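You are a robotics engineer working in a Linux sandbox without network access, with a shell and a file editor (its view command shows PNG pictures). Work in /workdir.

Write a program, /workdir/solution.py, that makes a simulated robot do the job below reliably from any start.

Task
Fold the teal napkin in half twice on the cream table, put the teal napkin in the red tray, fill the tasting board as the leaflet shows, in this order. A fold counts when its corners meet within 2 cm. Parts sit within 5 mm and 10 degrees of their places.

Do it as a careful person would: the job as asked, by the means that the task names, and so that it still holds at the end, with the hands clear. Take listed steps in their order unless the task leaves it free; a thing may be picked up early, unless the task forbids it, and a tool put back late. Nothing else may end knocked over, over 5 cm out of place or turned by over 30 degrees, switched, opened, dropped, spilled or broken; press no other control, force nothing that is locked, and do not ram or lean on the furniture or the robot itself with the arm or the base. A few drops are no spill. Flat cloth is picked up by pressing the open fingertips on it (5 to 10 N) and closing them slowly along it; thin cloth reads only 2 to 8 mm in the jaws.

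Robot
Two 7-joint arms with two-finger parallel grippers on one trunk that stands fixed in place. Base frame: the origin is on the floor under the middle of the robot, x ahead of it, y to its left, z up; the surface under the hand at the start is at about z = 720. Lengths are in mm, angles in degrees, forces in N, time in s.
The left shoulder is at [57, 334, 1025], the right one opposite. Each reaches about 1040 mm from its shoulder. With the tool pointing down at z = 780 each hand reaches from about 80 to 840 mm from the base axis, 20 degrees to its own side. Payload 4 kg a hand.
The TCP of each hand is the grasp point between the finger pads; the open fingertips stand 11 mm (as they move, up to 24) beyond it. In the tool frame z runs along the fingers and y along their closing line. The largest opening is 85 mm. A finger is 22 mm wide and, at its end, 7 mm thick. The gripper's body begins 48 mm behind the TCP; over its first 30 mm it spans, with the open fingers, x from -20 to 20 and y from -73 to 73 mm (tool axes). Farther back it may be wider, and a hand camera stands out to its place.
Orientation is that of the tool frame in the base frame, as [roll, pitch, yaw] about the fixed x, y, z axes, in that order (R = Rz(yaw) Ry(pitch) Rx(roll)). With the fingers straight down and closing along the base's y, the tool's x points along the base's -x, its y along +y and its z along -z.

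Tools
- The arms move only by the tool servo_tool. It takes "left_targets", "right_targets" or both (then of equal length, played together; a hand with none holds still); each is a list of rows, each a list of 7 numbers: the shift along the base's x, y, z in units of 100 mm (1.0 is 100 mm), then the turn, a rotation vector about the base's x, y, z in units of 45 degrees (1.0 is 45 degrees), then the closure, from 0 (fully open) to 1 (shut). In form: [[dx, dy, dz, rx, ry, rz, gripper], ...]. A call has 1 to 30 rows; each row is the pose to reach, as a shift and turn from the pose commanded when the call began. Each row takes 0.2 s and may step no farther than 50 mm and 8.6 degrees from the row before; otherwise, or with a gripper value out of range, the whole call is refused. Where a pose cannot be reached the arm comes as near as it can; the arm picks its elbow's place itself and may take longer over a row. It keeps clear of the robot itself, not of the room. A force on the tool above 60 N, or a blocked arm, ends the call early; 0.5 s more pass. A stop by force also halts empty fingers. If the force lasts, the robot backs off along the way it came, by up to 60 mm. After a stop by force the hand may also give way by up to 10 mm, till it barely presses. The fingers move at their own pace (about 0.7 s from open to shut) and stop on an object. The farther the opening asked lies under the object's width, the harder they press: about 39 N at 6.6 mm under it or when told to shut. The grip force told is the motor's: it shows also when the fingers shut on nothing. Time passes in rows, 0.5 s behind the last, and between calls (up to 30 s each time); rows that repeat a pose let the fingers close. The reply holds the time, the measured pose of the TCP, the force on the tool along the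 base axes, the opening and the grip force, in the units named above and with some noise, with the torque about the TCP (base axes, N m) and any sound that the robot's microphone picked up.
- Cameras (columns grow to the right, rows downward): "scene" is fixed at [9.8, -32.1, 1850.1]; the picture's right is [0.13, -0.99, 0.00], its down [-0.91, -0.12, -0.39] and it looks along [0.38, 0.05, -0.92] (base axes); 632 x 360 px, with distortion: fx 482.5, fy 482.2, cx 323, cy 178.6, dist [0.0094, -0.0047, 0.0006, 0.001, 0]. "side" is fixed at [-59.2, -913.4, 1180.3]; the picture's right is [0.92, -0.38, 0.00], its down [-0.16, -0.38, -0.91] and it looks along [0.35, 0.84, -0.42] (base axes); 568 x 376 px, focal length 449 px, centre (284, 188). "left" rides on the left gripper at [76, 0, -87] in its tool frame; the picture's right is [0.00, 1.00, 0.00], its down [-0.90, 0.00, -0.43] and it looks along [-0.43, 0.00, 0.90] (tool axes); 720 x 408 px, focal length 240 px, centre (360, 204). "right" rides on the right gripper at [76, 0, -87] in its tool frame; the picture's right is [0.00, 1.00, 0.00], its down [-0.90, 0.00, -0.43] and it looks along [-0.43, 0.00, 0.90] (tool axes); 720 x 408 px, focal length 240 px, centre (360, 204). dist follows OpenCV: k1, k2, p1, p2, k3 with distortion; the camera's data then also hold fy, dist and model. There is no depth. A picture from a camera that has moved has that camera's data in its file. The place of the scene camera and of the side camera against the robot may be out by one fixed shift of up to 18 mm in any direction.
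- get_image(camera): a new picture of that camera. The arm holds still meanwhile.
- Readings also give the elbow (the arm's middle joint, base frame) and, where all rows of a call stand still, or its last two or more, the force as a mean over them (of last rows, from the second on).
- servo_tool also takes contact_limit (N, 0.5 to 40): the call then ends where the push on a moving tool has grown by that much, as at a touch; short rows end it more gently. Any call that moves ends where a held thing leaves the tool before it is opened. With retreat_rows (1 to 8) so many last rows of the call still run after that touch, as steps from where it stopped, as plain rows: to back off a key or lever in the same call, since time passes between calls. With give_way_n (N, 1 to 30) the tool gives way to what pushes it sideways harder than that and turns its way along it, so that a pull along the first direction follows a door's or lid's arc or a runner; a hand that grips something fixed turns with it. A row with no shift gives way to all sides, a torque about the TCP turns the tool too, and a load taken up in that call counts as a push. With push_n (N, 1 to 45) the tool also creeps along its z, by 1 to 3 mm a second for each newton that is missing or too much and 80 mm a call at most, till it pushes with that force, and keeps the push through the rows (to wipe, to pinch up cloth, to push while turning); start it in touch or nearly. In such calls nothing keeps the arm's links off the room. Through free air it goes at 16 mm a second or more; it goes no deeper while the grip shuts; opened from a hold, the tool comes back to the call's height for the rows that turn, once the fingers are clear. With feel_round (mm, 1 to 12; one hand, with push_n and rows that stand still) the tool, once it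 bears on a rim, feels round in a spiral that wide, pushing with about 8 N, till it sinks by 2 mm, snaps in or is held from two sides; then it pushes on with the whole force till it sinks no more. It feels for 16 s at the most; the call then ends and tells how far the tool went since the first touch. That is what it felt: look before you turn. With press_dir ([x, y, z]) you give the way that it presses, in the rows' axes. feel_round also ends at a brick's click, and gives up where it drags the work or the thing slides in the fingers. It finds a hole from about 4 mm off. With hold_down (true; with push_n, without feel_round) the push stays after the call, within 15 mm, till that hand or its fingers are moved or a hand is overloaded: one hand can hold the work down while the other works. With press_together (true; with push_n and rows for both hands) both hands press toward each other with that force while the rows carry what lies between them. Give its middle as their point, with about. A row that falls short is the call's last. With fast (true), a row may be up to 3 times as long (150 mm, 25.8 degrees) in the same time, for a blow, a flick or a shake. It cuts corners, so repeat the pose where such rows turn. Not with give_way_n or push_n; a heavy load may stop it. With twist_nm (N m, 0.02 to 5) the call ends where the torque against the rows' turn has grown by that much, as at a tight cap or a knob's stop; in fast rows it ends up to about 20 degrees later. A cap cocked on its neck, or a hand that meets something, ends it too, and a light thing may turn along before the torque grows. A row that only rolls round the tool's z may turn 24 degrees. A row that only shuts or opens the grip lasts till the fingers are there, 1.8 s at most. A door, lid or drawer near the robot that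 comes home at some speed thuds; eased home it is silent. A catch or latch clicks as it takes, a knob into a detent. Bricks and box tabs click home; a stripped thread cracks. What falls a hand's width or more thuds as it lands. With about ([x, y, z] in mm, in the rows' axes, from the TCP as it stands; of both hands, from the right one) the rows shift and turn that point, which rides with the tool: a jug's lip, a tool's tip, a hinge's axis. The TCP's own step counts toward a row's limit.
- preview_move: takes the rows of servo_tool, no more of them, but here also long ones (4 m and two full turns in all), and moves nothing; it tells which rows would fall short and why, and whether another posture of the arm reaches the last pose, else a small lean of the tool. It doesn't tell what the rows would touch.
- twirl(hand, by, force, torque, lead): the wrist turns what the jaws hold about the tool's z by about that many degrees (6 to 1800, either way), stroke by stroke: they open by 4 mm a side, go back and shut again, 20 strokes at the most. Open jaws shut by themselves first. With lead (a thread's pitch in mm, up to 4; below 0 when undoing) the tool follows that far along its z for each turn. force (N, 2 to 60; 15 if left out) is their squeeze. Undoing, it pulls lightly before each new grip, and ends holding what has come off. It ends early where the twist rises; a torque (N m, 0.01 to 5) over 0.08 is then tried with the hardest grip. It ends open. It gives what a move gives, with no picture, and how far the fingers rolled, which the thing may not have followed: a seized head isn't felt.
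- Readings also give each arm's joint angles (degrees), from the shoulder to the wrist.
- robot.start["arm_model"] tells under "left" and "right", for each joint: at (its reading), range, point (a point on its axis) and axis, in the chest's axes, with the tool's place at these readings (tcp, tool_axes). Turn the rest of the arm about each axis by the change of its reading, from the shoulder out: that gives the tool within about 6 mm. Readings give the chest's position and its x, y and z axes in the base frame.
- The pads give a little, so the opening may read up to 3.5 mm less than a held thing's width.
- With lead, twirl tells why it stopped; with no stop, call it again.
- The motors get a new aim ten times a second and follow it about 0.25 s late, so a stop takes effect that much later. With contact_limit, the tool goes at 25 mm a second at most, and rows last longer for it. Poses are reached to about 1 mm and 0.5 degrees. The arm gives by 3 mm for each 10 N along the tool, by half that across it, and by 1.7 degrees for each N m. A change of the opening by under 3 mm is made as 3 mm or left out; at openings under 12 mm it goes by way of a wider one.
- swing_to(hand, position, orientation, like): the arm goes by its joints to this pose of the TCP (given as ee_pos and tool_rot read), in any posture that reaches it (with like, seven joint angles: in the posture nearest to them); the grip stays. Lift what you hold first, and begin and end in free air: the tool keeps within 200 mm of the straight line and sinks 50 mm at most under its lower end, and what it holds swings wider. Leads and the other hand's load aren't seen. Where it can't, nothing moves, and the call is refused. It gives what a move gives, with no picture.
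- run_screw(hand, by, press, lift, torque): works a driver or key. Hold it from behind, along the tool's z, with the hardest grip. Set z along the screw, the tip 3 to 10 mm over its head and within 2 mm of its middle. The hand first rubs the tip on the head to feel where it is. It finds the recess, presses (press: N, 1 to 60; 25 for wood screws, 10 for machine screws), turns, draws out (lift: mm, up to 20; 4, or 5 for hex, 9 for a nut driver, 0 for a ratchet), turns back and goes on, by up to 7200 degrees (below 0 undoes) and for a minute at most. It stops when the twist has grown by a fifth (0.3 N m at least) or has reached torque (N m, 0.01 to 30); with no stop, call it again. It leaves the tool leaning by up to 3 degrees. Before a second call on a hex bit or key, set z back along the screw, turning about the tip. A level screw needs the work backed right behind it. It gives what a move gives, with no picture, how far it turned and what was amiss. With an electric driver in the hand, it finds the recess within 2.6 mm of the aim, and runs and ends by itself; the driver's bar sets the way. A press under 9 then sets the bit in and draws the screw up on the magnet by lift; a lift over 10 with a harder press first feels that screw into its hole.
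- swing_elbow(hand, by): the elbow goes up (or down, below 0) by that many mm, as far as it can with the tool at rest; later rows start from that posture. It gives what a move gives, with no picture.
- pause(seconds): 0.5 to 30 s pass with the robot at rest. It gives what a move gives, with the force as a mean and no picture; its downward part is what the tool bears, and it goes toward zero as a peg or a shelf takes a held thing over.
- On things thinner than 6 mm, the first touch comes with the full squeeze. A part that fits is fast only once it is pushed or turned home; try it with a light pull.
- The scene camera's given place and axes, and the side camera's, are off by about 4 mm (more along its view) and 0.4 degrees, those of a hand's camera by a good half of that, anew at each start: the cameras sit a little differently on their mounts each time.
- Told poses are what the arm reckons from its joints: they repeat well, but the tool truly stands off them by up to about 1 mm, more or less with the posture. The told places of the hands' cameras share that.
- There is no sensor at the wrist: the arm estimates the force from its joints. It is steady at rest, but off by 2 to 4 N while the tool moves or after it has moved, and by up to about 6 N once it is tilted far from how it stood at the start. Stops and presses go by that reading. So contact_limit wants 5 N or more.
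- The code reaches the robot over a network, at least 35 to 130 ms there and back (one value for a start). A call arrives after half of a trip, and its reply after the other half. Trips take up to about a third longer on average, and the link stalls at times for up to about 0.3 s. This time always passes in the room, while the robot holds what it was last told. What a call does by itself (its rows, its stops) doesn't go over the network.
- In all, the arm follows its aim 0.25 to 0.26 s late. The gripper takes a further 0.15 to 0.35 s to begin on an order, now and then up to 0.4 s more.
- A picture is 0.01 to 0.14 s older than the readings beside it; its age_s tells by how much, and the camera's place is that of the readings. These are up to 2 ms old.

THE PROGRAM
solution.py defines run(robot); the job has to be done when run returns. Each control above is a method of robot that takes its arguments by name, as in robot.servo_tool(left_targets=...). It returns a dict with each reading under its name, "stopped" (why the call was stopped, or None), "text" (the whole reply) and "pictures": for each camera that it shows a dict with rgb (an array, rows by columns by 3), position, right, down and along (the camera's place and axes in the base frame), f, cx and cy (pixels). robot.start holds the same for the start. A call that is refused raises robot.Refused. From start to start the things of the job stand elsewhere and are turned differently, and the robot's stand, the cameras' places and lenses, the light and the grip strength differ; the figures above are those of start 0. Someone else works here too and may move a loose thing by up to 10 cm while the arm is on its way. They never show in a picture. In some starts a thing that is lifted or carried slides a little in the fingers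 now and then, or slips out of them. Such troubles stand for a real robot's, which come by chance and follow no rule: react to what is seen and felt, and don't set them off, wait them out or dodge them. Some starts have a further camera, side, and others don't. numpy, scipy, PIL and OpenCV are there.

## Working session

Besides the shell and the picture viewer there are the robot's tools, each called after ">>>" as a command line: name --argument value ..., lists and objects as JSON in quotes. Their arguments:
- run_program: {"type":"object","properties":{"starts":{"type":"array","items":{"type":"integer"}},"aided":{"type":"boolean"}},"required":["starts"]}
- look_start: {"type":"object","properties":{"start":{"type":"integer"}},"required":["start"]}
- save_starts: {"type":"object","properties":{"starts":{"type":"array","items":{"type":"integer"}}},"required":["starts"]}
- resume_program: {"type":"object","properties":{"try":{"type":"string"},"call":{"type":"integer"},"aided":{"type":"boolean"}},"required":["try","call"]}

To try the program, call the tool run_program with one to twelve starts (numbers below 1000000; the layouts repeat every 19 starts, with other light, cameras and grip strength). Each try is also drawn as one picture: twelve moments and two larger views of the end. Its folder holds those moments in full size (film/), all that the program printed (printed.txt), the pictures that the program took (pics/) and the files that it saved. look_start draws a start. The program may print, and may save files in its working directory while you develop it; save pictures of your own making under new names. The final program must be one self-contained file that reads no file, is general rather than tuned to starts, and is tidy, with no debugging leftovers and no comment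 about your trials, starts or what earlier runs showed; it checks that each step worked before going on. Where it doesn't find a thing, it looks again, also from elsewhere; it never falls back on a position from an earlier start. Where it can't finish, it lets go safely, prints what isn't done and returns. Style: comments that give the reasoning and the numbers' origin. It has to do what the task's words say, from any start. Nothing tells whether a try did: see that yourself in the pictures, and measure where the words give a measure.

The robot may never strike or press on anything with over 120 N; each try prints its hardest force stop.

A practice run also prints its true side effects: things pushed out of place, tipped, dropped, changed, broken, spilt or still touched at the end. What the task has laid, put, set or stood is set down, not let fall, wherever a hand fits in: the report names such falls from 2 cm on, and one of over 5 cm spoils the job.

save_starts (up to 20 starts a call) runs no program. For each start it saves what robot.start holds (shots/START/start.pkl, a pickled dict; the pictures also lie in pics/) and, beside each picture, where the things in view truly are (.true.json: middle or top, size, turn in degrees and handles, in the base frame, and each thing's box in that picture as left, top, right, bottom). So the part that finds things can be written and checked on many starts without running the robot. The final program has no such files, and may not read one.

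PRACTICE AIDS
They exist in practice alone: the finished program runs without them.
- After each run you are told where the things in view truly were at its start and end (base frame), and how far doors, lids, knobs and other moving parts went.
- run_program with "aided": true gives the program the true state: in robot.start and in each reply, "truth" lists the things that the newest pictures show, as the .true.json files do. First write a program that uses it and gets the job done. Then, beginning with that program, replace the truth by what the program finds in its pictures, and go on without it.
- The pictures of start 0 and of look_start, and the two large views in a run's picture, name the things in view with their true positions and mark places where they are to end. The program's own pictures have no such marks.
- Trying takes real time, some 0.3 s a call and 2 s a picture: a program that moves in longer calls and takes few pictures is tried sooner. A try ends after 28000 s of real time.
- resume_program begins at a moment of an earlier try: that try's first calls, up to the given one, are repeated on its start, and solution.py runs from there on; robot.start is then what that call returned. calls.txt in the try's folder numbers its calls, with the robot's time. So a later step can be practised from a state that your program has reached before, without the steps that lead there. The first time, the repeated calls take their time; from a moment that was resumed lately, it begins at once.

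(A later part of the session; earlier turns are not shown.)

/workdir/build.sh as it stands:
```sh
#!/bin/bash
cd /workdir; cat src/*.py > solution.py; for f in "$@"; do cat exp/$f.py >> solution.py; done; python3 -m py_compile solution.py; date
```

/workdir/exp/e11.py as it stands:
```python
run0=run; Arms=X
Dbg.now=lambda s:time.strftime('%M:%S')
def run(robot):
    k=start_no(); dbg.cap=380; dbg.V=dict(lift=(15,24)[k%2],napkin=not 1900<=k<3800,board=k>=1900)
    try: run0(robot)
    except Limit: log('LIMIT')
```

```bash
cd /workdir; sed -i 's/dbg.cap=380/dbg.cap=450/' exp/e11.py; ./build.sh common e11; cat m1.py | head -60; timeout 500 python3 m1.py 0 1 2 3 4 5 2>&1 | tail -30
```

```text
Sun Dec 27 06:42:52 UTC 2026
import sys,os; sys.path.insert(0,'/workdir'); os.makedirs('/tmp/mk_start0',exist_ok=True); os.chdir('/tmp/mk_start0')
import numpy as np, solution as S, mock, ds
O=dict(ni=S.Napkin.__init__,ji=S.Job.__init__,sl=S.Napkin.slide,ff=S.Parts.find_foot,lo=S.Parts.lower,gr=S.Parts.grasp,it=S.Napkin.iron)
for K in map(int,sys.argv[1:]):
    k=K%19; S.start_no=lambda:K; T=ds.full(k)
    print('start',K); open('log.txt','w'); S.dbg.a=None; m=mock.Mock(k); st={}; m.start['truth']=T
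    def ini(s,job,c): O['ni'](s,job,c); st['n']=s
    def ji(s,a,r): O['ji'](s,a,r); st['room']=m.room=r
    S.Napkin.__init__=ini; S.Job.__init__=ji
    def match(views,name,centre,reach,yaw=0,turn=0,slots=None,allowed=None):
        if name in st['room'].things: return st['room'].things[name],1
        t=ds.named(T,S.dbg.NAMES.get(name,name+' taster')); size,h,r=S.SHAPES[name]
        if not t: return S.Box(st['room'].table.place((194,400)),0,size,h,r),1
        return S.Box(ds.pos(t[0]),S.wrap(t[0]['yaw'],90),size,h,r),1
    S.match=match; S.View.hole=lambda s,mouth,r,w=6:mouth; S.dbg.contrast=0; S.View.peg_end=lambda s,foot,r:foot; S.dbg.band=0; S.rate=lambda *a:np.ones(1); S.LAYER=0.5
    def grasp(s,pose,foot,w,*r): m.part=w; O['gr'](s,pose,foot,w,*r)
    def lower(s,mouth,turn,depth,f=7): return O['lo'](s,mouth,turn,min(depth,12),f)
    S.Parts.grasp=grasp; S.Parts.lower=lower
    heap=ds.pos(ds.named(T,'teal napkin')[0])[:2]+np.array([[0,110],[60,20],[50,-70],[-60,-80],[-70,30]])
    def render(fs):
        n=st.get('n')
        if n is None or n.spot is None: return heap
        sp=n.spot
        if 'fan_out' in fs: st['p']=n.tips('right')[:2]+np.array([[0,0],[70,210],[80,320],[0,400],[-85,315],[-70,190]] if K>=3800 else [[0,0],[-80,200],[-80,260],[(90,-70)[K%2],405],[70,150]] if K%2==0 else [[0,0],[-70,150],[-70,405],[80,260],[80,200]])
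        elif 'tent' in fs and 'look_left' in fs:
            h=n.tips('right')[:2]; st['p']=h+np.array([[0,0],[-234,200],[-40,430],[0,390]])@sp.axes; st['flat']=1
        elif 'take_corner' in fs: pass
        elif 'square_up' in fs or 'first_fold' in fs: st['p']=sp.corners()
        elif 'spread' in fs: st['p']=sp.corners()+[[6,6],[0,0],[-6,-6],[0,0]] if st.get('flat') else st.get('p',heap)
        elif 'second_fold' in fs and 'fold' not in fs:
            st['p']=S.Box(n.centre,sp.yaw,(146,315),0).corners() if not st.get('slid') else S.Box(n.centre,0,(315,146),0).corners()
        elif n.spine is not None and 'into_tray' in fs and 'folded' in fs and st.get('ironed'): st['p']=S.Box(n.centre,S.bearing(n.spine),(150,150),0).corners()
        elif n.spine is not None: st['p']=S.Box(n.centre,S.bearing(n.spine),(150,150),0).corners()
        return st.get('p',heap)
    def slide(s,*a): O['sl'](s,*a); st['slid']=1
    S.Napkin.slide=slide; m.render=render
    S.run(m)
    print('  ',[l.strip()[:90] for l in open('log.txt') if l.startswith(('spot','SETB','GIVE'))])
start 1
    REACH left 729 let_go<tent<open_out<spread<action
    HANDS 10 second_fold<action<retry<fold_twice
    HANDS 8 pinch_layers<second_fold<action<retry
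    REACH right 731 lay_over<into_tray<<lambda><retry<<lambda>
The job is done.
   ['spot [ 525. -175.]']
start 2
    REACH left 729 lay_over<fold<first_fold<action<retry
    HANDS 10 second_fold<action<retry<fold_twice
    HANDS 8 pinch_layers<second_fold<action<retry
    REACH right 729 lay_over<into_tray<<lambda><retry<<lambda>
The job is done.
   ['spot [525. -65.]']
start 3
    HANDS 10 second_fold<action<retry<fold_twice
    HANDS 8 pinch_layers<second_fold<action<retry
    YAW left 163 through<fold<second_fold<action
The job is done.
   ['spot [ 450. -145.]']
start 4
    HANDS 10 second_fold<action<retry<fold_twice
    HANDS 8 pinch_layers<second_fold<action<retry
The job is done.
   ['spot [ 450. -110.]']
start 5
    HANDS 10 second_fold<action<retry<fold_twice
    HANDS 8 pinch_layers<second_fold<action<retry
The job is done.
   ['spot [450. -70.]']
```

>>> run_program --starts '[76,77,78,79,80,81,82,83,84,85,86,87]' --aided true

```text
start 76: the program ran to its end; ended at 562 s after 248 calls; force stops 0; side effects: none; picture: runs/057_start76/film.png
truly, at the start (base frame, mm): teal napkin middle [493.0, -135.0, 740.0], its own corners [[496.0, -26.0, 721.0], [551.0, -143.0, 739.0], [553.0, -195.0, 721.0], [437.0, -162.0, 721.0]], 21% lying open; cream table top [505.0, -100.0, 720.0], turned -90.0 degrees; red tray top [384.0, -403.0, 724.0], turned -84.0 degrees; vanilla taster middle [428.0, 224.0, 750.0], turned 161.0 degrees; wafer roll middle [557.0, 357.0, 762.0], turned -95.0 degrees; gelato spoon middle [546.0, 237.0, 771.0], turned -95.0 degrees; strawberry taster middle [460.0, 83.0, 750.0], turned -44.0 degrees; wafer roll middle [553.0, 317.0, 762.0], turned -95.0 degrees; gelato spoon middle [543.0, 197.0, 771.0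], turned -95.0 degrees; chocolate taster middle [465.0, 393.0, 750.0], turned 99.0 degrees; wafer roll middle [550.0, 277.0, 762.0], turned -95.0 degrees; gelato spoon middle [539.0, 157.0, 771.0], turned -95.0 degrees; table number middle [536.0, 118.0, 771.0], turned -95.0 degrees; tasting leaflet middle [699.0, 310.0, 853.0], turned -90.0 degrees; garnish rack middle [546.0, 237.0, 734.0], turned -95.0 degrees; tasting board middle [330.0, 225.0, 730.0], turned -90.0 degrees
truly, at the end (base frame, mm): teal napkin middle [438.0, -162.0, 722.0], its own corners [[282.0, -13.0, 726.0], [590.0, -8.0, 729.0], [588.0, -318.0, 725.0], [294.0, -314.0, 730.0]], 93% lying open; cream table top [505.0, -100.0, 720.0], turned -90.0 degrees; red tray top [384.0, -484.0, 724.0], turned -84.0 degrees; vanilla taster middle [428.0, 224.0, 750.0], turned 161.0 degrees; wafer roll middle [557.0, 357.0, 762.0], turned -95.0 degrees; gelato spoon middle [546.0, 237.0, 771.0], turned -95.0 degrees; strawberry taster middle [460.0, 83.0, 750.0], turned -44.0 degrees; wafer roll middle [553.0, 317.0, 762.0], turned -95.0 degrees; gelato spoon middle [543.0, 197.0, 771.0], turned -95.0 degrees; chocolate taster middle [465.0, 393.0, 750.0], turned 99.0 degrees; wafer roll middle [550.0, 277.0, 762.0], turned -95.0 degrees; gelato spoon middle [539.0, 157.0, 771.0], turned -95.0 degrees; table number middle [536.0, 118.0, 771.0], turned -95.0 degrees; red tray middle [384.0, -484.0, 730.0], turned -84.0 degrees; tasting board middle [330.0, 225.0, 730.0], turned -90.0 degrees; garnish rack middle [546.0, 237.0, 734.0], turned -95.0 degrees

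start 77: the program ran to its end; ended at 482 s after 221 calls; force stops 0; side effects: none; picture: runs/057_start77/film.png
truly, at the start (base frame, mm): teal napkin middle [507.0, -193.0, 739.0], its own corners [[541.0, -91.0, 721.0], [561.0, -199.0, 721.0], [555.0, -270.0, 724.0], [454.0, -186.0, 720.0]], 20% lying open; cream table top [655.0, -150.0, 720.0], turned -90.0 degrees; red tray top [736.0, -493.0, 724.0], turned -129.0 degrees; vanilla taster middle [578.0, 171.0, 750.0], turned 170.0 degrees; wafer roll middle [680.0, 295.0, 762.0], turned -90.0 degrees; gelato spoon middle [680.0, 175.0, 771.0], turned -90.0 degrees; strawberry taster middle [688.0, -39.0, 750.0], turned -178.0 degrees; wafer roll middle [680.0, 255.0, 762.0], turned -90.0 degrees; gelato spoon middle [680.0, 135.0, 771.0], turned -90.0 degrees; chocolate taster middle [565.0, -16.0, 750.0], turned -111.0 degrees; wafer roll middle [680.0, 215.0, 762.0], turned -90.0 degrees; gelato spoon middle [680.0, 95.0, 771.0], turned -90.0 degrees; table number middle [680.0, 55.0, 771.0], turned -90.0 degrees; red tray middle [736.0, -493.0, 730.0], turned -129.0 degrees
truly, at the end (base frame, mm): teal napkin middle [723.0, -490.0, 727.0], its own corners [[616.0, -499.0, 725.0], [628.0, -505.0, 729.0], [615.0, -497.0, 733.0], [621.0, -496.0, 730.0]], 26% lying open; cream table top [655.0, -150.0, 720.0], turned -90.0 degrees; red tray top [736.0, -493.0, 724.0], turned -129.0 degrees; vanilla taster middle [578.0, 171.0, 750.0], turned 170.0 degrees; wafer roll middle [680.0, 295.0, 762.0], turned -90.0 degrees; gelato spoon middle [680.0, 175.0, 771.0], turned -90.0 degrees; strawberry taster middle [600.0, 354.0, 750.0], turned -175.0 degrees; wafer roll middle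 [680.0, 255.0, 762.0], turned -90.0 degrees; gelato spoon middle [680.0, 135.0, 771.0], turned -90.0 degrees; chocolate taster middle [591.0, 264.0, 750.0], turned -154.0 degrees; wafer roll middle [680.0, 215.0, 762.0], turned -90.0 degrees; gelato spoon middle [680.0, 95.0, 771.0], turned -90.0 degrees; table number middle [680.0, 55.0, 771.0], turned -90.0 degrees; tasting board middle [480.0, 175.0, 730.0], turned -90.0 degrees
The job is done.

start 78: the program ran to its end; ended at 565 s after 253 calls; force stops 0; side effects: none; picture: runs/057_start78/film.png
truly, at the start (base frame, mm): teal napkin middle [542.0, -59.0, 744.0], its own corners [[565.0, 52.0, 721.0], [595.0, -68.0, 721.0], [599.0, -140.0, 721.0], [452.0, -46.0, 721.0]], 22% lying open; cream table top [655.0, -50.0, 720.0], turned -90.0 degrees; red tray top [677.0, -361.0, 724.0], turned -80.0 degrees; vanilla taster middle [579.0, 274.0, 750.0], turned -81.0 degrees; wafer roll middle [697.0, 405.0, 762.0], turned -91.0 degrees; gelato spoon middle [695.0, 285.0, 771.0], turned -91.0 degrees; strawberry taster middle [594.0, 84.0, 750.0], turned -123.0 degrees; wafer roll middle [697.0, 365.0, 762.0], turned -91.0 degrees; gelato spoon middle [694.0, 245.0, 771.0], turned -91.0 degrees; chocolate taster middle [579.0, 384.0, 750.0], turned -68.0 degrees; wafer roll middle [696.0, 325.0, 762.0], turned -91.0 degrees; gelato spoon middle [693.0, 205.0, 771.0], turned -91.0 degrees; table number middle [693.0, 165.0, 771.0], turned -91.0 degrees; tasting board middle [480.0, 275.0, 730.0], turned -90.0 degrees; garnish rack middle [695.0, 285.0, 734.0], turned -91.0 degrees; red tray middle [677.0, -361.0, 730.0], turned -80.0 degrees
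truly, at the end (base frame, mm): teal napkin middle [677.0, -349.0, 727.0], its own corners [[597.0, -294.0, 728.0], [601.0, -298.0, 729.0], [590.0, -286.0, 725.0], [595.0, -269.0, 725.0]], 28% lying open; cream table top [655.0, -50.0, 720.0], turned -90.0 degrees; red tray top [680.0, -358.0, 724.0], turned -80.0 degrees; vanilla taster middle [579.0, 274.0, 750.0], turned -81.0 degrees; wafer roll middle [697.0, 405.0, 762.0], turned -91.0 degrees; gelato spoon middle [695.0, 285.0, 771.0], turned -91.0 degrees; strawberry taster middle [611.0, 464.0, 750.0], turned -125.0 degrees; wafer roll middle [697.0, 365.0, 762.0], turned -91.0 degrees; gelato spoon middle [694.0, 245.0, 771.0], turned -91.0 degrees; chocolate taster middle [579.0, 384.0, 750.0], turned -68.0 degrees; wafer roll middle [696.0, 325.0, 762.0], turned -91.0 degrees; gelato spoon middle [693.0, 205.0, 771.0], turned -91.0 degrees; table number middle [693.0, 165.0, 771.0], turned -91.0 degrees; tasting board middle [480.0, 275.0, 730.0], turned -90.0 degrees
The job is done.

start 79: the program ran to its end; ended at 489 s after 192 calls; force stops 1, the hardest at 60 N; side effects: none; picture: runs/057_start79/film.png
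truly, at the start (base frame, mm): teal napkin middle [469.0, -175.0, 739.0], its own corners [[497.0, -67.0, 723.0], [520.0, -173.0, 721.0], [522.0, -272.0, 721.0], [367.0, -143.0, 721.0]], 25% lying open; cream table top [505.0, -100.0, 720.0], turned -90.0 degrees; red tray top [440.0, -415.0, 724.0], turned -104.0 degrees; vanilla taster middle [439.0, 100.0, 750.0], turned -82.0 degrees; wafer roll middle [549.0, 326.0, 762.0], turned -88.0 degrees; gelato spoon middle [553.0, 206.0, 771.0], turned -88.0 degrees; strawberry taster middle [582.0, -15.0, 750.0], turned -145.0 degrees; wafer roll middle [551.0, 286.0, 762.0], turned -88.0 degrees; gelato spoon middle [554.0, 166.0, 771.0], turned -88.0 degrees; chocolate taster middle [407.0, 409.0, 750.0], turned -86.0 degrees; wafer roll middle [552.0, 246.0, 762.0], turned -88.0 degrees; gelato spoon middle [556.0, 126.0, 771.0], turned -88.0 degrees; table number middle [557.0, 86.0, 771.0], turned -88.0 degrees; tasting leaflet middle [699.0, 294.0, 853.0], turned -91.0 degrees; garnish rack middle [553.0, 206.0, 734.0], turned -88.0 degrees; tasting board middle [330.0, 225.0, 730.0], turned -90.0 degrees
truly, at the end (base frame, mm): teal napkin middle [407.0, -180.0, 726.0], its own corners [[550.0, -28.0, 721.0], [250.0, -44.0, 725.0], [270.0, -347.0, 743.0], [567.0, -297.0, 735.0]], 85% lying open; cream table top [505.0, -100.0, 720.0], turned -90.0 degrees; red tray top [437.0, -301.0, 724.0], turned -123.0 degrees; vanilla taster middle [439.0, 100.0, 750.0], turned -82.0 degrees; wafer roll middle [549.0, 326.0, 762.0], turned -88.0 degrees; gelato spoon middle [553.0, 206.0, 771.0], turned -88.0 degrees; strawberry taster middle [459.0, 184.0, 750.0], turned 179.0 degrees; wafer roll middle [551.0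, 286.0, 762.0], turned -88.0 degrees; gelato spoon middle [554.0, 166.0, 771.0], turned -88.0 degrees; chocolate taster middle [407.0, 409.0, 750.0], turned -86.0 degrees; wafer roll middle [552.0, 246.0, 762.0], turned -88.0 degrees; gelato spoon middle [556.0, 126.0, 771.0], turned -88.0 degrees; table number middle [557.0, 86.0, 771.0], turned -88.0 degrees; tasting board middle [330.0, 225.0, 730.0], turned -90.0 degrees; red tray middle [437.0, -301.0, 730.0], turned -123.0 degrees; garnish rack middle [553.0, 206.0, 734.0], turned -88.0 degrees

start 80: the program ran to its end; ended at 459 s after 207 calls; force stops 0; side effects: none; picture: runs/057_start80/film.png
truly, at the start (base frame, mm): teal napkin middle [445.0, -61.0, 741.0], its own corners [[471.0, 35.0, 724.0], [496.0, -65.0, 721.0], [480.0, -162.0, 721.0], [361.0, -45.0, 721.0]], 24% lying open; cream table top [555.0, 0.0, 720.0], turned -90.0 degrees; red tray top [434.0, -349.0, 724.0], turned -116.0 degrees; vanilla taster middle [483.0, 348.0, 750.0], turned -89.0 degrees; wafer roll middle [597.0, 360.0, 762.0], turned -88.0 degrees; gelato spoon middle [601.0, 240.0, 771.0], turned -88.0 degrees; strawberry taster middle [472.0, 147.0, 750.0], turned 139.0 degrees; wafer roll middle [598.0, 320.0, 762.0], turned -88.0 degrees; gelato spoon middle [602.0, 200.0, 771.0], turned -88.0 degrees; chocolate taster middle [569.0, 456.0, 750.0], turned -1.0 degrees; wafer roll middle [600.0, 280.0, 762.0], turned -88.0 degrees; gelato spoon middle [604.0, 160.0, 771.0], turned -88.0 degrees; table number middle [605.0, 120.0, 771.0], turned -88.0 degrees; tasting leaflet middle [749.0, 410.0, 853.0], turned -90.0 degrees; tasting board middle [380.0, 325.0, 730.0], turned -90.0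 degrees; garnish rack middle [601.0, 240.0, 734.0], turned -88.0 degrees
truly, at the end (base frame, mm): teal napkin middle [435.0, -336.0, 728.0], its own corners [[401.0, -237.0, 728.0], [406.0, -232.0, 725.0], [388.0, -249.0, 731.0], [403.0, -240.0, 729.0]], 25% lying open; cream table top [555.0, 0.0, 720.0], turned -90.0 degrees; red tray top [437.0, -351.0, 724.0], turned -117.0 degrees; vanilla taster middle [483.0, 348.0, 750.0], turned -89.0 degrees; wafer roll middle [597.0, 360.0, 762.0], turned -88.0 degrees; gelato spoon middle [601.0, 240.0, 771.0], turned -88.0 degrees; strawberry taster middle [472.0, 147.0, 750.0], turned 139.0 degrees; wafer roll middle [598.0, 320.0, 762.0], turned -88.0 degrees; gelato spoon middle [602.0, 200.0, 771.0], turned -88.0 degrees; chocolate taster middle [569.0, 456.0, 750.0], turned -1.0 degrees; wafer roll middle [600.0, 280.0, 762.0], turned -88.0 degrees; gelato spoon middle [604.0, 160.0, 771.0], turned -88.0 degrees; table number middle [605.0, 120.0, 771.0], turned -88.0 degrees; tasting board middle [380.0, 325.0, 730.0], turned -90.0 degrees; red tray middle [437.0, -351.0, 730.0], turned -117.0 degrees; garnish rack middle [601.0, 240.0, 734.0], turned -88.0 degrees
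The job is done.

start 81: the program ran to its end; ended at 522 s after 220 calls; force stops 0; side effects: none; picture: runs/057_start81/film.png
truly, at the start (base frame, mm): teal napkin middle [542.0, -125.0, 739.0], its own corners [[556.0, -10.0, 721.0], [589.0, -93.0, 721.0], [606.0, -191.0, 728.0], [436.0, -125.0, 723.0]], 23% lying open; cream table top [555.0, -50.0, 720.0], turned -90.0 degrees; red tray top [421.0, -356.0, 724.0], turned -77.0 degrees; vanilla taster middle [495.0, 397.0, 750.0], turned 45.0 degrees; wafer roll middle [604.0, 402.0, 762.0], turned -94.0 degrees; gelato spoon middle [595.0, 282.0, 771.0], turned -94.0 degrees; strawberry taster middle [423.0, 85.0, 750.0], turned -46.0 degrees; wafer roll middle [601.0, 362.0, 762.0], turned -94.0 degrees; gelato spoon middle [593.0, 242.0, 771.0], turned -94.0 degrees; chocolate taster middle [507.0, 251.0, 750.0], turned -51.0 degrees; wafer roll middle [598.0, 322.0, 762.0], turned -94.0 degrees; gelato spoon middle [590.0, 202.0, 771.0], turned -94.0 degrees; table number middle [587.0, 162.0, 771.0], turned -94.0 degrees; garnish rack middle [595.0, 282.0, 734.0], turned -94.0 degrees; tasting leaflet middle [749.0, 360.0, 853.0], turned -90.0 degrees; tasting board middle [380.0, 275.0, 730.0], turned -90.0 degrees
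truly, at the end (base frame, mm): teal napkin middle [447.0, -228.0, 744.0], its own corners [[458.0, -195.0, 724.0], [460.0, -286.0, 737.0], [417.0, -282.0, 765.0], [445.0, -267.0, 725.0]], 16% lying open; cream table top [555.0, -50.0, 720.0], turned -90.0 degrees; red tray top [413.0, -189.0, 724.0], turned -60.0 degrees; vanilla taster middle [495.0, 397.0, 750.0], turned 45.0 degrees; wafer roll middle [604.0, 402.0, 762.0], turned -94.0 degrees; gelato spoon middle [595.0, 282.0, 771.0], turned -94.0 degrees; strawberry taster middle [420.0, 463.0, 750.0], turned -42.0 degrees; wafer roll middle [601.0, 362.0, 762.0], turned -94.0 degrees; gelato spoon middle [593.0, 242.0, 771.0], turned -94.0 degrees; chocolate taster middle [507.0, 251.0, 750.0], turned -51.0 degrees; wafer roll middle [598.0, 322.0, 762.0], turned -94.0 degrees; gelato spoon middle [590.0, 202.0, 771.0], turned -94.0 degrees; table number middle [587.0, 162.0, 771.0], turned -94.0 degrees; tasting board middle [380.0, 275.0, 730.0], turned -90.0 degrees; garnish rack middle [595.0, 282.0, 734.0], turned -94.0 degrees; red tray middle [413.0, -189.0, 730.0], turned -60.0 degrees

start 82: the program ran to its end; ended at 542 s after 240 calls; force stops 0; side effects: none; picture: runs/057_start82/film.png
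truly, at the start (base frame, mm): teal napkin middle [512.0, -33.0, 739.0], its own corners [[510.0, 83.0, 721.0], [570.0, -5.0, 721.0], [580.0, -88.0, 737.0], [467.0, -85.0, 721.0]], 23% lying open; cream table top [555.0, 0.0, 720.0], turned -90.0 degrees; red tray top [622.0, -353.0, 724.0], turned -94.0 degrees; vanilla taster middle [476.0, 358.0, 750.0], turned 22.0 degrees; wafer roll middle [582.0, 487.0, 762.0], turned -84.0 degrees; gelato spoon middle [595.0, 368.0, 771.0], turned -84.0 degrees; strawberry taster middle [643.0, 97.0, 750.0], turned -72.0 degrees; wafer roll middle [586.0, 447.0, 762.0], turned -84.0 degrees; gelato spoon middle [599.0, 328.0, 771.0], turned -84.0 degrees; chocolate taster middle [529.0, 142.0, 750.0], turned -161.0 degrees; wafer roll middle [590.0, 408.0, 762.0], turned -84.0 degrees; gelato spoon middle [603.0, 288.0, 771.0], turned -84.0 degrees; table number middle [608.0, 248.0, 771.0], turned -84.0 degrees; tasting board middle [380.0, 325.0, 730.0], turned -90.0 degrees; garnish rack middle [595.0, 368.0, 734.0], turned -84.0 degrees; tasting leaflet middle [748.0, 409.0, 853.0], turned -90.0 degrees
truly, at the end (base frame, mm): teal napkin middle [621.0, -346.0, 727.0], its own corners [[552.0, -267.0, 725.0], [554.0, -280.0, 727.0], [563.0, -260.0, 729.0], [553.0, -263.0, 731.0]], 27% lying open; cream table top [555.0, 0.0, 720.0], turned -90.0 degrees; red tray top [622.0, -353.0, 724.0], turned -94.0 degrees; vanilla taster middle [476.0, 358.0, 750.0], turned 22.0 degrees; wafer roll middle [582.0, 487.0, 762.0], turned -84.0 degrees; gelato spoon middle [595.0, 368.0, 771.0], turned -84.0 degrees; strawberry taster middle [500.0, 444.0, 750.0], turned 80.0 degrees; wafer roll middle [586.0, 447.0, 762.0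], turned -84.0 degrees; gelato spoon middle [599.0, 328.0, 771.0], turned -84.0 degrees; chocolate taster middle [511.0, 275.0, 750.0], turned -105.0 degrees; wafer roll middle [590.0, 408.0, 762.0], turned -84.0 degrees; gelato spoon middle [603.0, 288.0, 771.0], turned -84.0 degrees; table number middle [608.0, 248.0, 771.0], turned -84.0 degrees; tasting board middle [380.0, 325.0, 730.0], turned -90.0 degrees; garnish rack middle [595.0, 368.0, 734.0], turned -84.0 degrees; red tray middle [622.0, -353.0, 730.0], turned -94.0 degrees
The job is done.

start 83: the program ran to its end; ended at 491 s after 220 calls; force stops 0; side effects: none; picture: runs/057_start83/film.png
truly, at the start (base frame, mm): teal napkin middle [458.0, -115.0, 739.0], its own corners [[509.0, -18.0, 721.0], [508.0, -132.0, 721.0], [484.0, -206.0, 722.0], [391.0, -106.0, 721.0]], 20% lying open; cream table top [555.0, -50.0, 720.0], turned -90.0 degrees; red tray top [553.0, -381.0, 724.0], turned -125.0 degrees; vanilla taster middle [553.0, 89.0, 750.0], turned -26.0 degrees; wafer roll middle [587.0, 403.0, 762.0], turned -92.0 degrees; gelato spoon middle [583.0, 283.0, 771.0], turned -92.0 degrees; strawberry taster middle [484.0, 229.0, 750.0], turned 124.0 degrees; wafer roll middle [586.0, 363.0, 762.0], turned -92.0 degrees; gelato spoon middle [582.0, 243.0, 771.0], turned -92.0 degrees; chocolate taster middle [479.0, 314.0, 750.0], turned 39.0 degrees; wafer roll middle [584.0, 323.0, 762.0], turned -92.0 degrees; gelato spoon middle [580.0, 203.0, 771.0], turned -92.0 degrees; table number middle [579.0, 163.0, 771.0], turned -92.0 degrees; tasting board middle [380.0, 275.0, 730.0], turned -90.0 degrees; garnish rack middle [583.0, 283.0, 734.0], turned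 -92.0 degrees; tasting leaflet middle [729.0, 333.0, 853.0], turned -89.0 degrees
truly, at the end (base frame, mm): teal napkin middle [551.0, -374.0, 727.0], its own corners [[443.0, -387.0, 725.0], [462.0, -387.0, 729.0], [443.0, -369.0, 732.0], [448.0, -386.0, 733.0]], 27% lying open; cream table top [555.0, -50.0, 720.0], turned -90.0 degrees; red tray top [556.0, -379.0, 724.0], turned -125.0 degrees; vanilla taster middle [553.0, 89.0, 750.0], turned -26.0 degrees; wafer roll middle [587.0, 403.0, 762.0], turned -92.0 degrees; gelato spoon middle [583.0, 283.0, 771.0], turned -92.0 degrees; strawberry taster middle [484.0, 229.0, 750.0], turned 124.0 degrees; wafer roll middle [586.0, 363.0, 762.0], turned -92.0 degrees; gelato spoon middle [582.0, 243.0, 771.0], turned -92.0 degrees; chocolate taster middle [479.0, 314.0, 750.0], turned 39.0 degrees; wafer roll middle [584.0, 323.0, 762.0], turned -92.0 degrees; gelato spoon middle [580.0, 203.0, 771.0], turned -92.0 degrees; table number middle [579.0, 163.0, 771.0], turned -92.0 degrees; tasting board middle [380.0, 275.0, 730.0], turned -90.0 degrees; garnish rack middle [583.0, 283.0, 734.0], turned -92.0 degrees; red tray middle [556.0, -379.0, 730.0], turned -125.0 degrees
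The job is done.

start 84: the program ran to its end; ended at 505 s after 203 calls; force stops 0; side effects: none; picture: runs/057_start84/film.png
truly, at the start (base frame, mm): teal napkin middle [394.0, -148.0, 742.0], its own corners [[457.0, -63.0, 721.0], [450.0, -171.0, 724.0], [417.0, -238.0, 721.0], [328.0, -117.0, 721.0]], 23% lying open; cream table top [505.0, -100.0, 720.0], turned -90.0 degrees; red tray top [481.0, -381.0, 724.0], turned -81.0 degrees; vanilla taster middle [403.0, 419.0, 750.0], turned -80.0 degrees; wafer roll middle [536.0, 368.0, 762.0], turned -92.0 degrees; gelato spoon middle [533.0, 248.0, 771.0], turned -92.0 degrees; strawberry taster middle [500.0, 51.0, 750.0], turned -150.0 degrees; wafer roll middle [535.0, 328.0, 762.0], turned -92.0 degrees; gelato spoon middle [531.0, 208.0, 771.0], turned -92.0 degrees; chocolate taster middle [425.0, 99.0, 750.0], turned 90.0 degrees; wafer roll middle [534.0, 288.0, 762.0], turned -92.0 degrees; gelato spoon middle [530.0, 168.0, 771.0], turned -92.0 degrees; table number middle [529.0, 128.0, 771.0], turned -92.0 degrees; tasting leaflet middle [683.0, 290.0, 853.0], turned -89.0 degrees; garnish rack middle [533.0, 248.0, 734.0], turned -92.0 degrees; red tray middle [481.0, -381.0, 730.0], turned -81.0 degrees
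truly, at the end (base frame, mm): teal napkin middle [446.0, -136.0, 722.0], its own corners [[593.0, 27.0, 721.0], [577.0, -276.0, 721.0], [300.0, -299.0, 721.0], [286.0, -2.0, 730.0]], 93% lying open; cream table top [505.0, -100.0, 720.0], turned -90.0 degrees; red tray top [482.0, -471.0, 724.0], turned -81.0 degrees; vanilla taster middle [403.0, 419.0, 750.0], turned -80.0 degrees; wafer roll middle [536.0, 368.0, 762.0], turned -92.0 degrees; gelato spoon middle [533.0, 248.0, 771.0], turned -92.0 degrees; strawberry taster middle [439.0, 204.0, 750.0], turned 173.0 degrees; wafer roll middle [535.0, 328.0, 762.0], turned -92.0 degrees; gelato spoon middle [531.0, 208.0, 771.0], turned -92.0 degrees; chocolate taster middle [425.0, 99.0, 750.0], turned 90.0 degrees; wafer roll middle [534.0, 288.0, 762.0], turned -92.0 degrees; gelato spoon middle [530.0, 168.0, 771.0], turned -92.0 degrees; table number middle [529.0, 128.0, 771.0], turned -92.0 degrees; tasting board middle [330.0, 225.0, 730.0], turned -90.0 degrees; red tray middle [482.0, -471.0, 730.0], turned -81.0 degrees; garnish rack middle [533.0, 248.0, 734.0], turned -92.0 degrees

start 85: the program ran to its end; ended at 485 s after 218 calls; force stops 0; side effects: none; picture: runs/057_start85/film.png
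truly, at the start (base frame, mm): teal napkin middle [564.0, -63.0, 738.0], its own corners [[582.0, 51.0, 721.0], [622.0, -64.0, 721.0], [626.0, -126.0, 726.0], [488.0, -85.0, 721.0]], 24% lying open; cream table top [655.0, 0.0, 720.0], turned -90.0 degrees; red tray top [573.0, -335.0, 724.0], turned -121.0 degrees; vanilla taster middle [674.0, 479.0, 750.0], turned 95.0 degrees; wafer roll middle [686.0, 402.0, 762.0], turned -85.0 degrees; gelato spoon middle [696.0, 283.0, 771.0], turned -85.0 degrees; strawberry taster middle [552.0, 82.0, 750.0], turned -87.0 degrees; wafer roll middle [689.0, 362.0, 762.0], turned -85.0 degrees; gelato spoon middle [699.0, 243.0, 771.0], turned -85.0 degrees; chocolate taster middle [575.0, 420.0, 750.0], turned -98.0 degrees; wafer roll middle [693.0, 323.0, 762.0], turned -85.0 degrees; gelato spoon middle [702.0, 203.0, 771.0], turned -85.0 degrees; table number middle [706.0, 163.0, 771.0], turned -85.0 degrees; tasting board middle [480.0, 325.0, 730.0], turned -90.0 degrees; red tray middle [573.0, -335.0, 730.0], turned -121.0 degrees; garnish rack middle [696.0, 283.0, 734.0], turned -85.0 degrees
truly, at the end (base frame, mm): teal napkin middle [588.0, -299.0, 727.0], its own corners [[559.0, -196.0, 725.0], [554.0, -209.0, 730.0], [563.0, -195.0, 731.0], [558.0, -196.0, 731.0]], 26% lying open; cream table top [655.0, 0.0, 720.0], turned -90.0 degrees; red tray top [581.0, -325.0, 724.0], turned -122.0 degrees; vanilla taster middle [674.0, 479.0, 750.0], turned 95.0 degrees; wafer roll middle [686.0, 402.0, 762.0], turned -85.0 degrees; gelato spoon middle [696.0, 283.0, 771.0], turned -85.0 degrees; strawberry taster middle [590.0, 223.0, 750.0], turned -91.0 degrees; wafer roll middle [689.0, 362.0, 762.0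], turned -85.0 degrees; gelato spoon middle [699.0, 243.0, 771.0], turned -85.0 degrees; chocolate taster middle [575.0, 420.0, 750.0], turned -98.0 degrees; wafer roll middle [693.0, 323.0, 762.0], turned -85.0 degrees; gelato spoon middle [702.0, 203.0, 771.0], turned -85.0 degrees; table number middle [706.0, 163.0, 771.0], turned -85.0 degrees; tasting board middle [480.0, 325.0, 730.0], turned -90.0 degrees; red tray middle [581.0, -325.0, 730.0], turned -122.0 degrees
The job is done.

start 86: the program ran to its end; ended at 541 s after 247 calls; force stops 0; side effects: none; picture: runs/057_start86/film.png
truly, at the start (base frame, mm): teal napkin middle [588.0, -138.0, 740.0], its own corners [[598.0, -18.0, 721.0], [652.0, -113.0, 721.0], [630.0, -250.0, 741.0], [494.0, -143.0, 721.0]], 24% lying open; cream table top [655.0, -50.0, 720.0], turned -90.0 degrees; red tray top [741.0, -284.0, 724.0], turned -93.0 degrees; vanilla taster middle [618.0, 370.0, 750.0], turned -86.0 degrees; wafer roll middle [659.0, 298.0, 762.0], turned -85.0 degrees; gelato spoon middle [669.0, 179.0, 771.0], turned -85.0 degrees; strawberry taster middle [494.0, 73.0, 750.0], turned -112.0 degrees; wafer roll middle [662.0, 259.0, 762.0], turned -85.0 degrees; gelato spoon middle [672.0, 139.0, 771.0], turned -85.0 degrees; chocolate taster middle [573.0, 85.0, 750.0], turned 101.0 degrees; wafer roll middle [666.0, 219.0, 762.0], turned -85.0 degrees; gelato spoon middle [676.0, 99.0, 771.0], turned -85.0 degrees; table number middle [679.0, 59.0, 771.0], turned -85.0 degrees; tasting board middle [480.0, 275.0, 730.0], turned -90.0 degrees; garnish rack middle [669.0, 179.0, 734.0], turned -85.0 degrees; red tray middle [741.0, -284.0, 730.0], turned -93.0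 degrees
truly, at the end (base frame, mm): teal napkin middle [739.0, -286.0, 727.0], its own corners [[653.0, -343.0, 731.0], [658.0, -357.0, 727.0], [662.0, -354.0, 725.0], [681.0, -353.0, 737.0]], 26% lying open; cream table top [655.0, -50.0, 720.0], turned -90.0 degrees; red tray top [744.0, -286.0, 724.0], turned -94.0 degrees; vanilla taster middle [618.0, 370.0, 750.0], turned -86.0 degrees; wafer roll middle [659.0, 298.0, 762.0], turned -85.0 degrees; gelato spoon middle [669.0, 179.0, 771.0], turned -85.0 degrees; strawberry taster middle [494.0, 73.0, 750.0], turned -112.0 degrees; wafer roll middle [662.0, 259.0, 762.0], turned -85.0 degrees; gelato spoon middle [672.0, 139.0, 771.0], turned -85.0 degrees; chocolate taster middle [573.0, 85.0, 750.0], turned 101.0 degrees; wafer roll middle [666.0, 219.0, 762.0], turned -85.0 degrees; gelato spoon middle [676.0, 99.0, 771.0], turned -85.0 degrees; table number middle [679.0, 59.0, 771.0], turned -85.0 degrees; tasting board middle [480.0, 275.0, 730.0], turned -90.0 degrees
The job is done.

start 87: the program ran to its end; ended at 462 s after 204 calls; force stops 0; side effects: none; picture: runs/057_start87/film.png
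truly, at the start (base frame, mm): teal napkin middle [522.0, -93.0, 739.0], its own corners [[496.0, 5.0, 721.0], [572.0, -64.0, 721.0], [594.0, -140.0, 736.0], [468.0, -116.0, 721.0]], 21% lying open; cream table top [605.0, -50.0, 720.0], turned -90.0 degrees; red tray top [601.0, -329.0, 724.0], turned -79.0 degrees; vanilla taster middle [542.0, 295.0, 750.0], turned -118.0 degrees; wafer roll middle [657.0, 334.0, 762.0], turned -99.0 degrees; gelato spoon middle [637.0, 216.0, 771.0], turned -99.0 degrees; strawberry taster middle [506.0, 104.0, 750.0], turned -111.0 degrees; wafer roll middle [651.0, 295.0, 762.0], turned -99.0 degrees; gelato spoon middle [631.0, 176.0, 771.0], turned -99.0 degrees; chocolate taster middle [577.0, 471.0, 750.0], turned -80.0 degrees; wafer roll middle [644.0, 255.0, 762.0], turned -99.0 degrees; gelato spoon middle [624.0, 137.0, 771.0], turned -99.0 degrees; table number middle [618.0, 97.0, 771.0], turned -99.0 degrees; tasting board middle [430.0, 275.0, 730.0], turned -90.0 degrees; tasting leaflet middle [799.0, 360.0, 853.0], turned -90.0 degrees; garnish rack middle [637.0, 216.0, 734.0], turned -99.0 degrees
truly, at the end (base frame, mm): teal napkin middle [596.0, -302.0, 728.0], its own corners [[509.0, -237.0, 726.0], [518.0, -267.0, 729.0], [520.0, -232.0, 742.0], [523.0, -231.0, 741.0]], 28% lying open; cream table top [605.0, -50.0, 720.0], turned -90.0 degrees; red tray top [604.0, -327.0, 724.0], turned -79.0 degrees; vanilla taster middle [542.0, 295.0, 750.0], turned -118.0 degrees; wafer roll middle [657.0, 334.0, 762.0], turned -99.0 degrees; gelato spoon middle [637.0, 216.0, 771.0], turned -99.0 degrees; strawberry taster middle [506.0, 104.0, 750.0], turned -111.0 degrees; wafer roll middle [651.0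, 295.0, 762.0], turned -99.0 degrees; gelato spoon middle [631.0, 176.0, 771.0], turned -99.0 degrees; chocolate taster middle [577.0, 471.0, 750.0], turned -80.0 degrees; wafer roll middle [644.0, 255.0, 762.0], turned -99.0 degrees; gelato spoon middle [624.0, 137.0, 771.0], turned -99.0 degrees; table number middle [618.0, 97.0, 771.0], turned -99.0 degrees; tasting board middle [430.0, 275.0, 730.0], turned -90.0 degrees; red tray middle [604.0, -327.0, 730.0], turned -79.0 degrees; garnish rack middle [637.0, 216.0, 734.0], turned -99.0 degrees
Not done: putting the napkin in the tray: the napkin lies on the tray's rim
```

```bash
cd /workdir; python3 fs.py 057; python3 ss.py 057
```

```text
76
77 
  F295 P2.0/44|2.0/44 U2.0/44|2.0/44 hang 12,15z7/8/0/6 2.0/44|2.0/44 drag 5,8 
    look 5,9[158x318]t9 crea 5,9 look 4,9[158x316]t9 P2.9/43|66.4/0 stag 4,8 P2.9/44|7.3/4 A2.9/44|3.5/44 pinc 8,14L229/240 U2.9/44|3.5/44 hang 27z2/11/0/3 2.9/44|3.5/44 drag 9 look 9[160x159]t13 
    look 9[160x159]t13 look 9[159x160]t13 p2.4 spin 12 draw 16 look 16[158x159]t25
78 
  F348 P2.1/37|3.2/5 A2.1/36|2.1/18 U2.1/37|2.1/18 hang 5,18z0/9/9/4 2.1/37|2.1/18 drag 2,4 
    look 2,4[315x159]t7 crea 2,4 look 2,4[160x314]t7 P2.3/37|66.0/0 stag 1,4 P2.3/36|2.8/37 pinc 5,10L244/255 U2.3/37|2.8/37 hang 32z17/24/17/0 2.3/37|2.8/37 drag 19 look 19[171x160]t33 
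    look 19[169x160]t33 look 19[160x170]t21 A85.1/0|2.8/10 A85.1/0|2.3/37 p2.3 spin 21 draw 30 look 30[163x176]t23
79
80 
  F235 P2.0/28|3.2/4 A2.0/28|2.0/20 U2.0/28|2.0/20 hang 18,28z0/7/6/0 2.0/28|2.0/20 drag 4,6 
    look 5,6[317x159]t8 crea 5,6 look 5,6[159x316]t8 P4.4/28|66.0/0 A4.4/28|66.0/0 A4.8/28|66.0/0 A4.8/28|66.0/0 stag 4,5 P4.8/28|3.6/28 pinc 2,4L245/247 U4.8/27|3.6/28 hang 30z0/3/14/4 4.8/28|3.6/28 drag 9 look 9[156x161]t25 
    look 9[155x161]t25 look 9[159x158]t25 A85.2/0|3.2/13 p2.9 spin 11 draw 25 look 25[163x163]t33
81
82 
  F329 P4.1/2|4.9/4 A2.4/6|3.5/5 A1.9/22|1.9/22 U1.9/22|1.9/22 hang 10,20z7/8/0/2 1.9/22|1.9/22 drag 3,9 
    look 3,9[320x159]t8 crea 3,9 look 3,9[159x318]t8 P3.2/21|65.9/0 stag 4,11 P3.2/22|3.5/8 A3.2/22|3.2/21 pinc 7,11L246/257 U3.2/22|3.2/22 hang 27z17/26/0/14 2.7/22|3.2/22 drag 25 look 25[160x171]t24 
    look 25[160x170]t24 look 25[173x162]t22 A85.3/0|4.1/5 A85.3/0|2.7/21 p2.7 spin 21 draw 23 look 22[166x162]t25
83 
  F266 P2.0/31|2.0/32 U2.0/32|2.0/31 hang 12,23z10/10/0/5 2.0/32|2.0/32 drag 6,12 
    look 6,11[158x316]t11 crea 6,12 look 6,12[158x315]t12 P7.2/4|66.1/0 A4.0/4|66.1/0 A2.9/32|66.1/0 stag 7,11 P2.9/32|12.1/27 A2.9/32|12.4/29 A2.9/31|3.6/4 A2.9/32|3.2/7 pinc 8,10L244/254 U2.9/32|3.2/7 hang 34z22/28/0/22 2.9/31|3.2/8 drag 27 look 26[160x174]t18 
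    look 26[173x160]t18 look 27[160x174]t18 p2.3 spin 25 draw 26 look 26[164x168]t28
84
85 
  F275 P2.1/33|2.1/33 U2.1/33|2.1/32 hang 21,21z7/8/0/0 2.1/33|2.1/33 drag 4,13 
    look 4,13[317x159]t12 crea 4,13 look 4,12[158x316]t12 P2.9/34|66.3/0 stag 5,12 P2.9/33|5.1/7 A2.9/33|3.6/33 pinc 2,11L238/244 U2.9/33|3.6/32 hang 31z3/8/2/0 2.9/32|3.6/32 drag 7 look 7[161x162]t10 
    look 7[160x162]t10 look 7[162x159]t10 p2.5 spin 14 draw 17 look 17[162x162]t28
86 
  F324 P1.9/27|1.9/26 U1.9/26|1.9/26 hang 13,23z1/0/7/9 1.9/27|1.9/26 drag 6,16 
    look 6,16[321x160]t12 crea 6,16 look 6,17[159x320]t12 P2.9/23|66.4/0 stag 6,16 P2.9/23|7.2/5 A2.9/23|4.0/7 A2.9/23|3.5/10 A2.9/23|3.2/20 pinc 5,38L261/221 U2.9/24|3.2/20 hang 41z0/8/14/31 2.9/23|3.2/20 drag 32 look 32[161x171]t19 
    look 32[161x170]t19 look 33[161x172]t19 A84.8/0|10.9/23 A84.8/0|10.9/27 A84.8/0|9.9/27 p2.4 spin 32 draw 30 look 30[160x167]t25
87 
  F230 P4.5/2|2.1/23 A2.4/5|2.1/23 A2.4/8|2.1/23 A2.1/22|2.1/22 U2.1/22|2.1/23 hang 17,24z8/10/0/5 2.1/21|2.1/23 drag 5,10 
    look 5,10[161x319]t11 crea 5,10 look 4,11[160x317]t12 P11.7/22|66.3/0 A11.1/23|66.3/0 A11.7/23|66.3/0 A10.8/23|66.3/0 stag 5,10 P10.5/23|9.9/23 A10.5/22|9.6/22 A10.5/23|9.6/22 A10.5/23|3.9/6 pinc 5,9L243/247 U10.5/23|3.6/5 hang 32z5/11/2/0 2.4/23|3.6/6 drag 21 look 21[166x166]t21 
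    look 21[165x165]t21 look 21[168x166]t20 p2.1 spin 26 draw 39 look 39[158x181]t37 GIVEUP putting the napkin in the tray: the napkin lies on th
76 
  71 look(0.20)[131 55 121 148] R34:1.5 fan(0.48)x440/49 L46:2.0 hem tent(0.55)x403/97 R46:2.0 !the napkin's corner is no longer where it  
  171 look(0.58)[288 291 196 292] R34:1.5 fan(0.31)x394/18 L46:1.5 hem tent(0.31)x417/21 !no second corner shows 
  254 look(0.30)[122 300 308 112] R34:1.5 fan(0.46)x443/32 L34:1.5 tip tent(0.49)x444/21 !.0 ['left hand out of reach, approached as !the arm fell short of its aim !.1 ['left hand out of reach, approached as 
  354 look(0.48)[297 287 305 302] R34:2.0 fan(0.35)x432/74 L34:2.0 tip tent(0.47)x436/8 !.2 ['left hand out of reach, approached as !the arm fell short of its aim 
  441 look(0.48)[302 284 286 309] R34:0.0 R44:2.0 fan(0.50)x72/402 L46:2.0 hem tent(0.51)x65/375 L46:2.0 flat False -1.0 trailed[286 313 279 299] 
  559 look(0.96)[308 310 294 301] !
77 
  104 look(0.19)[110 71 131 129] R34:2.0 fan(0.54)x430/82 L46:2.0 hem tent(0.62)x406/114 L46:2.0 flat False -1.0 trailed[295 289 299 282] 
  223 look(0.97)[307 300 297 294] pulled[311 313 289 296] 
  259 look(0.94)[306 309 289 292] pulled[315 315 314 309] 
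  295 look(1.01)[316 310 306 309] FLAT295
78 
  94 look(0.20)[124 72 174 150] R34:2.1 fan(0.46)x401/88 L46:0.0 L51:0.5 L56:0.7 !the fingers shut on no cloth 
  186 look(0.45)[233 192 161 305] R34:2.1 fan(0.32)x440/123 L34:2.1 tip tent(0.43)x436/114 L46:2.1 flat False -1.0 trailed[285 301 305 313] 
  319 look(0.97)[301 290 309 311] pulled[316 308 311 315] 
  349 look(1.00)[312 307 303 308] FLAT348
79 
  104 look(0.25)[108 99 202 151] R34:1.9 fan(0.28)x341/133 !the first grip was not on a corner 
  168 look(0.25)[173 187 58 293] R34:1.6 fan(0.31)x327/137 L34:2.9 tip tent(0.45)x326/12 L46:1.6 flat False -1.0 !the arm fell short of its aim 
  293 look(0.92)[306 296 295 302] !the arm fell short of its aim 
  311 look(0.92)[306 296 299 302] !vo_tool stopped in row 1 (right hand): the !stopped in row 1 (right hand): the force o 
  324 look(0.93)[307 300 296 304] !the arm fell short of its aim 
  348 look(0.95)[305 307 311 295] pulled[313 310 295 279] 
  399 look(0.92)[310 302 297 276] !the arm fell short of its aim 
  421 look(0.92)[306 305 303 272] !the arm fell short of its aim 
  444 look(0.90)[305 302 301 267] R46:1.9 !.4 ['left hand out of reach, approached as !the arm fell short of its aim !.9 ['left hand out of reach, approached as 
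  486 look(0.89)[300 304 301 270] !
80 
  77 look(0.23)[103 98 167 136] R34:1.6 fan(0.47)x435/74 L46:2.0 hem tent(0.61)x414/99 R46:2.0 L46:2.0 flat True -1.0 trailed[289 287 304 316] 
  208 look(0.97)[298 293 306 314] pulled[315 313 312 317] 
  236 look(1.02)[314 312 306 312] FLAT235
81 
  100 look(0.22)[89 100 182 166] R34:2.0 fan(0.54)x420/34 L34:2.4 tip tent(0.49)x438/17 L46:2.0 flat False -1.0 trailed[297 290 294 224] 
  235 look(0.92)[298 304 294 238] R46:2.0 L46:1.2 flat True 1.0 !vo_tool stopped in row 29 (left hand): the !stopped in row 29 (left hand): the held th 
  293 look(0.15)[55 51 113 114] R34:1.6 fan(0.37)x206/72 !the first grip was not on a corner 
  344 look(0.29)[151 142 77 182] R34:1.6 fan(0.30)x390/40 L34:2.0 tip tent(0.39)x403/26 !no second corner shows 
  438 look(0.40)[290 262 267 285] R34:2.0 fan(0.38)x421/33 L34:28.8 tip !vo_tool stopped in row 11 (left hand): the !stopped in row 11 (left hand): the held th 
  520 look(0.16)[92 51 51 73] !
82 !vo_tool stopped in row 8 (left hand): the  !6 ['heard: thud[[311.0, 151.0, 1311.0], [6 !stopped in row 8 (left hand): the held thi 
  119 look(0.22)[107 85 114 173] R34:1.9 fan(0.56)x437/78 L46:1.9 hem tent(0.63)x419/129 L46:1.9 flat False -1.0 trailed[293 253 314 293] 
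  244 look(0.96)[297 249 311 298] R46:1.9 L46:1.9 flat True 1.0 trailed[312 307 276 282] 
  330 look(1.00)[308 307 297 298] FLAT329
83 
  68 look(0.19)[114 78 137 147] R34:2.0 fan(0.53)x437/109 L46:2.0 hem tent(0.58)x420/89 L46:2.0 flat False -1.0 trailed[297 292 309 289] 
  198 look(0.96)[295 303 308 296] pulled[308 311 310 308] 
  239 look(0.96)[306 306 301 298] pulled[312 315 309 306] 
  267 look(1.00)[312 308 306 307] FLAT266
84 
  101 look(0.23)[108 75 150 140] R34:1.9 fan(0.38)x392/70 L34:1.9 tip tent(0.54)x422/33 L46:1.9 flat False -1.0 trailed[298 284 267 273] 
  237 look(0.56)[300 304 278 276] R46:2.4 L46:1.9 flat True 1.0 !.4 ['left hand out of reach, approached as !the arm fell short of its aim !.1 ['left hand out of reach, approached as 
  310 look(0.50)[89 278 128 259] R34:0.0 R44:1.9 fan(0.60)x19/412 L46:1.9 hem tent(0.59)x104/398 R46:2.4 L46:2.9 flat True -1.0 trailed[303 283 279 302] 
  502 look(0.93)[303 278 297 308] !
85 
  99 look(0.23)[122 62 144 165] R34:2.1 fan(0.49)x415/64 L34:2.1 tip tent(0.47)x438/2 L46:2.1 flat False -1.0 trailed[294 288 316 297] 
  241 look(0.96)[302 310 314 293] pulled[314 318 316 312] 
  275 look(1.01)[311 317 312 306] FLAT275
86 
  68 look(0.23)[109 134 177 163] R34:1.9 fan(0.45)x418/65 !no hand can get at the napkin there 
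  118 look(0.45)[299 139 187 242] R34:1.9 fan(0.34)x415/57 L34:2.4 tip tent(0.49)x417/29 L46:1.9 flat False -1.0 trailed[314 305 290 280] 
  242 look(0.98)[313 305 291 290] pulled[312 313 301 303] 
  288 look(1.01)[308 305 299 304] pulled[313 310 300 307] 
  324 look(0.98)[309 308 298 300] FLAT324
87 
  76 look(0.20)[103 81 129 124] R34:2.1 fan(0.51)x443/79 L46:2.1 hem tent(0.62)x411/138 L46:2.1 flat False -1.0 trailed[299 278 312 301] 
  196 look(1.00)[303 310 310 299] pulled[310 315 314 309] 
  230 look(1.01)[308 313 305 301] FLAT230
```

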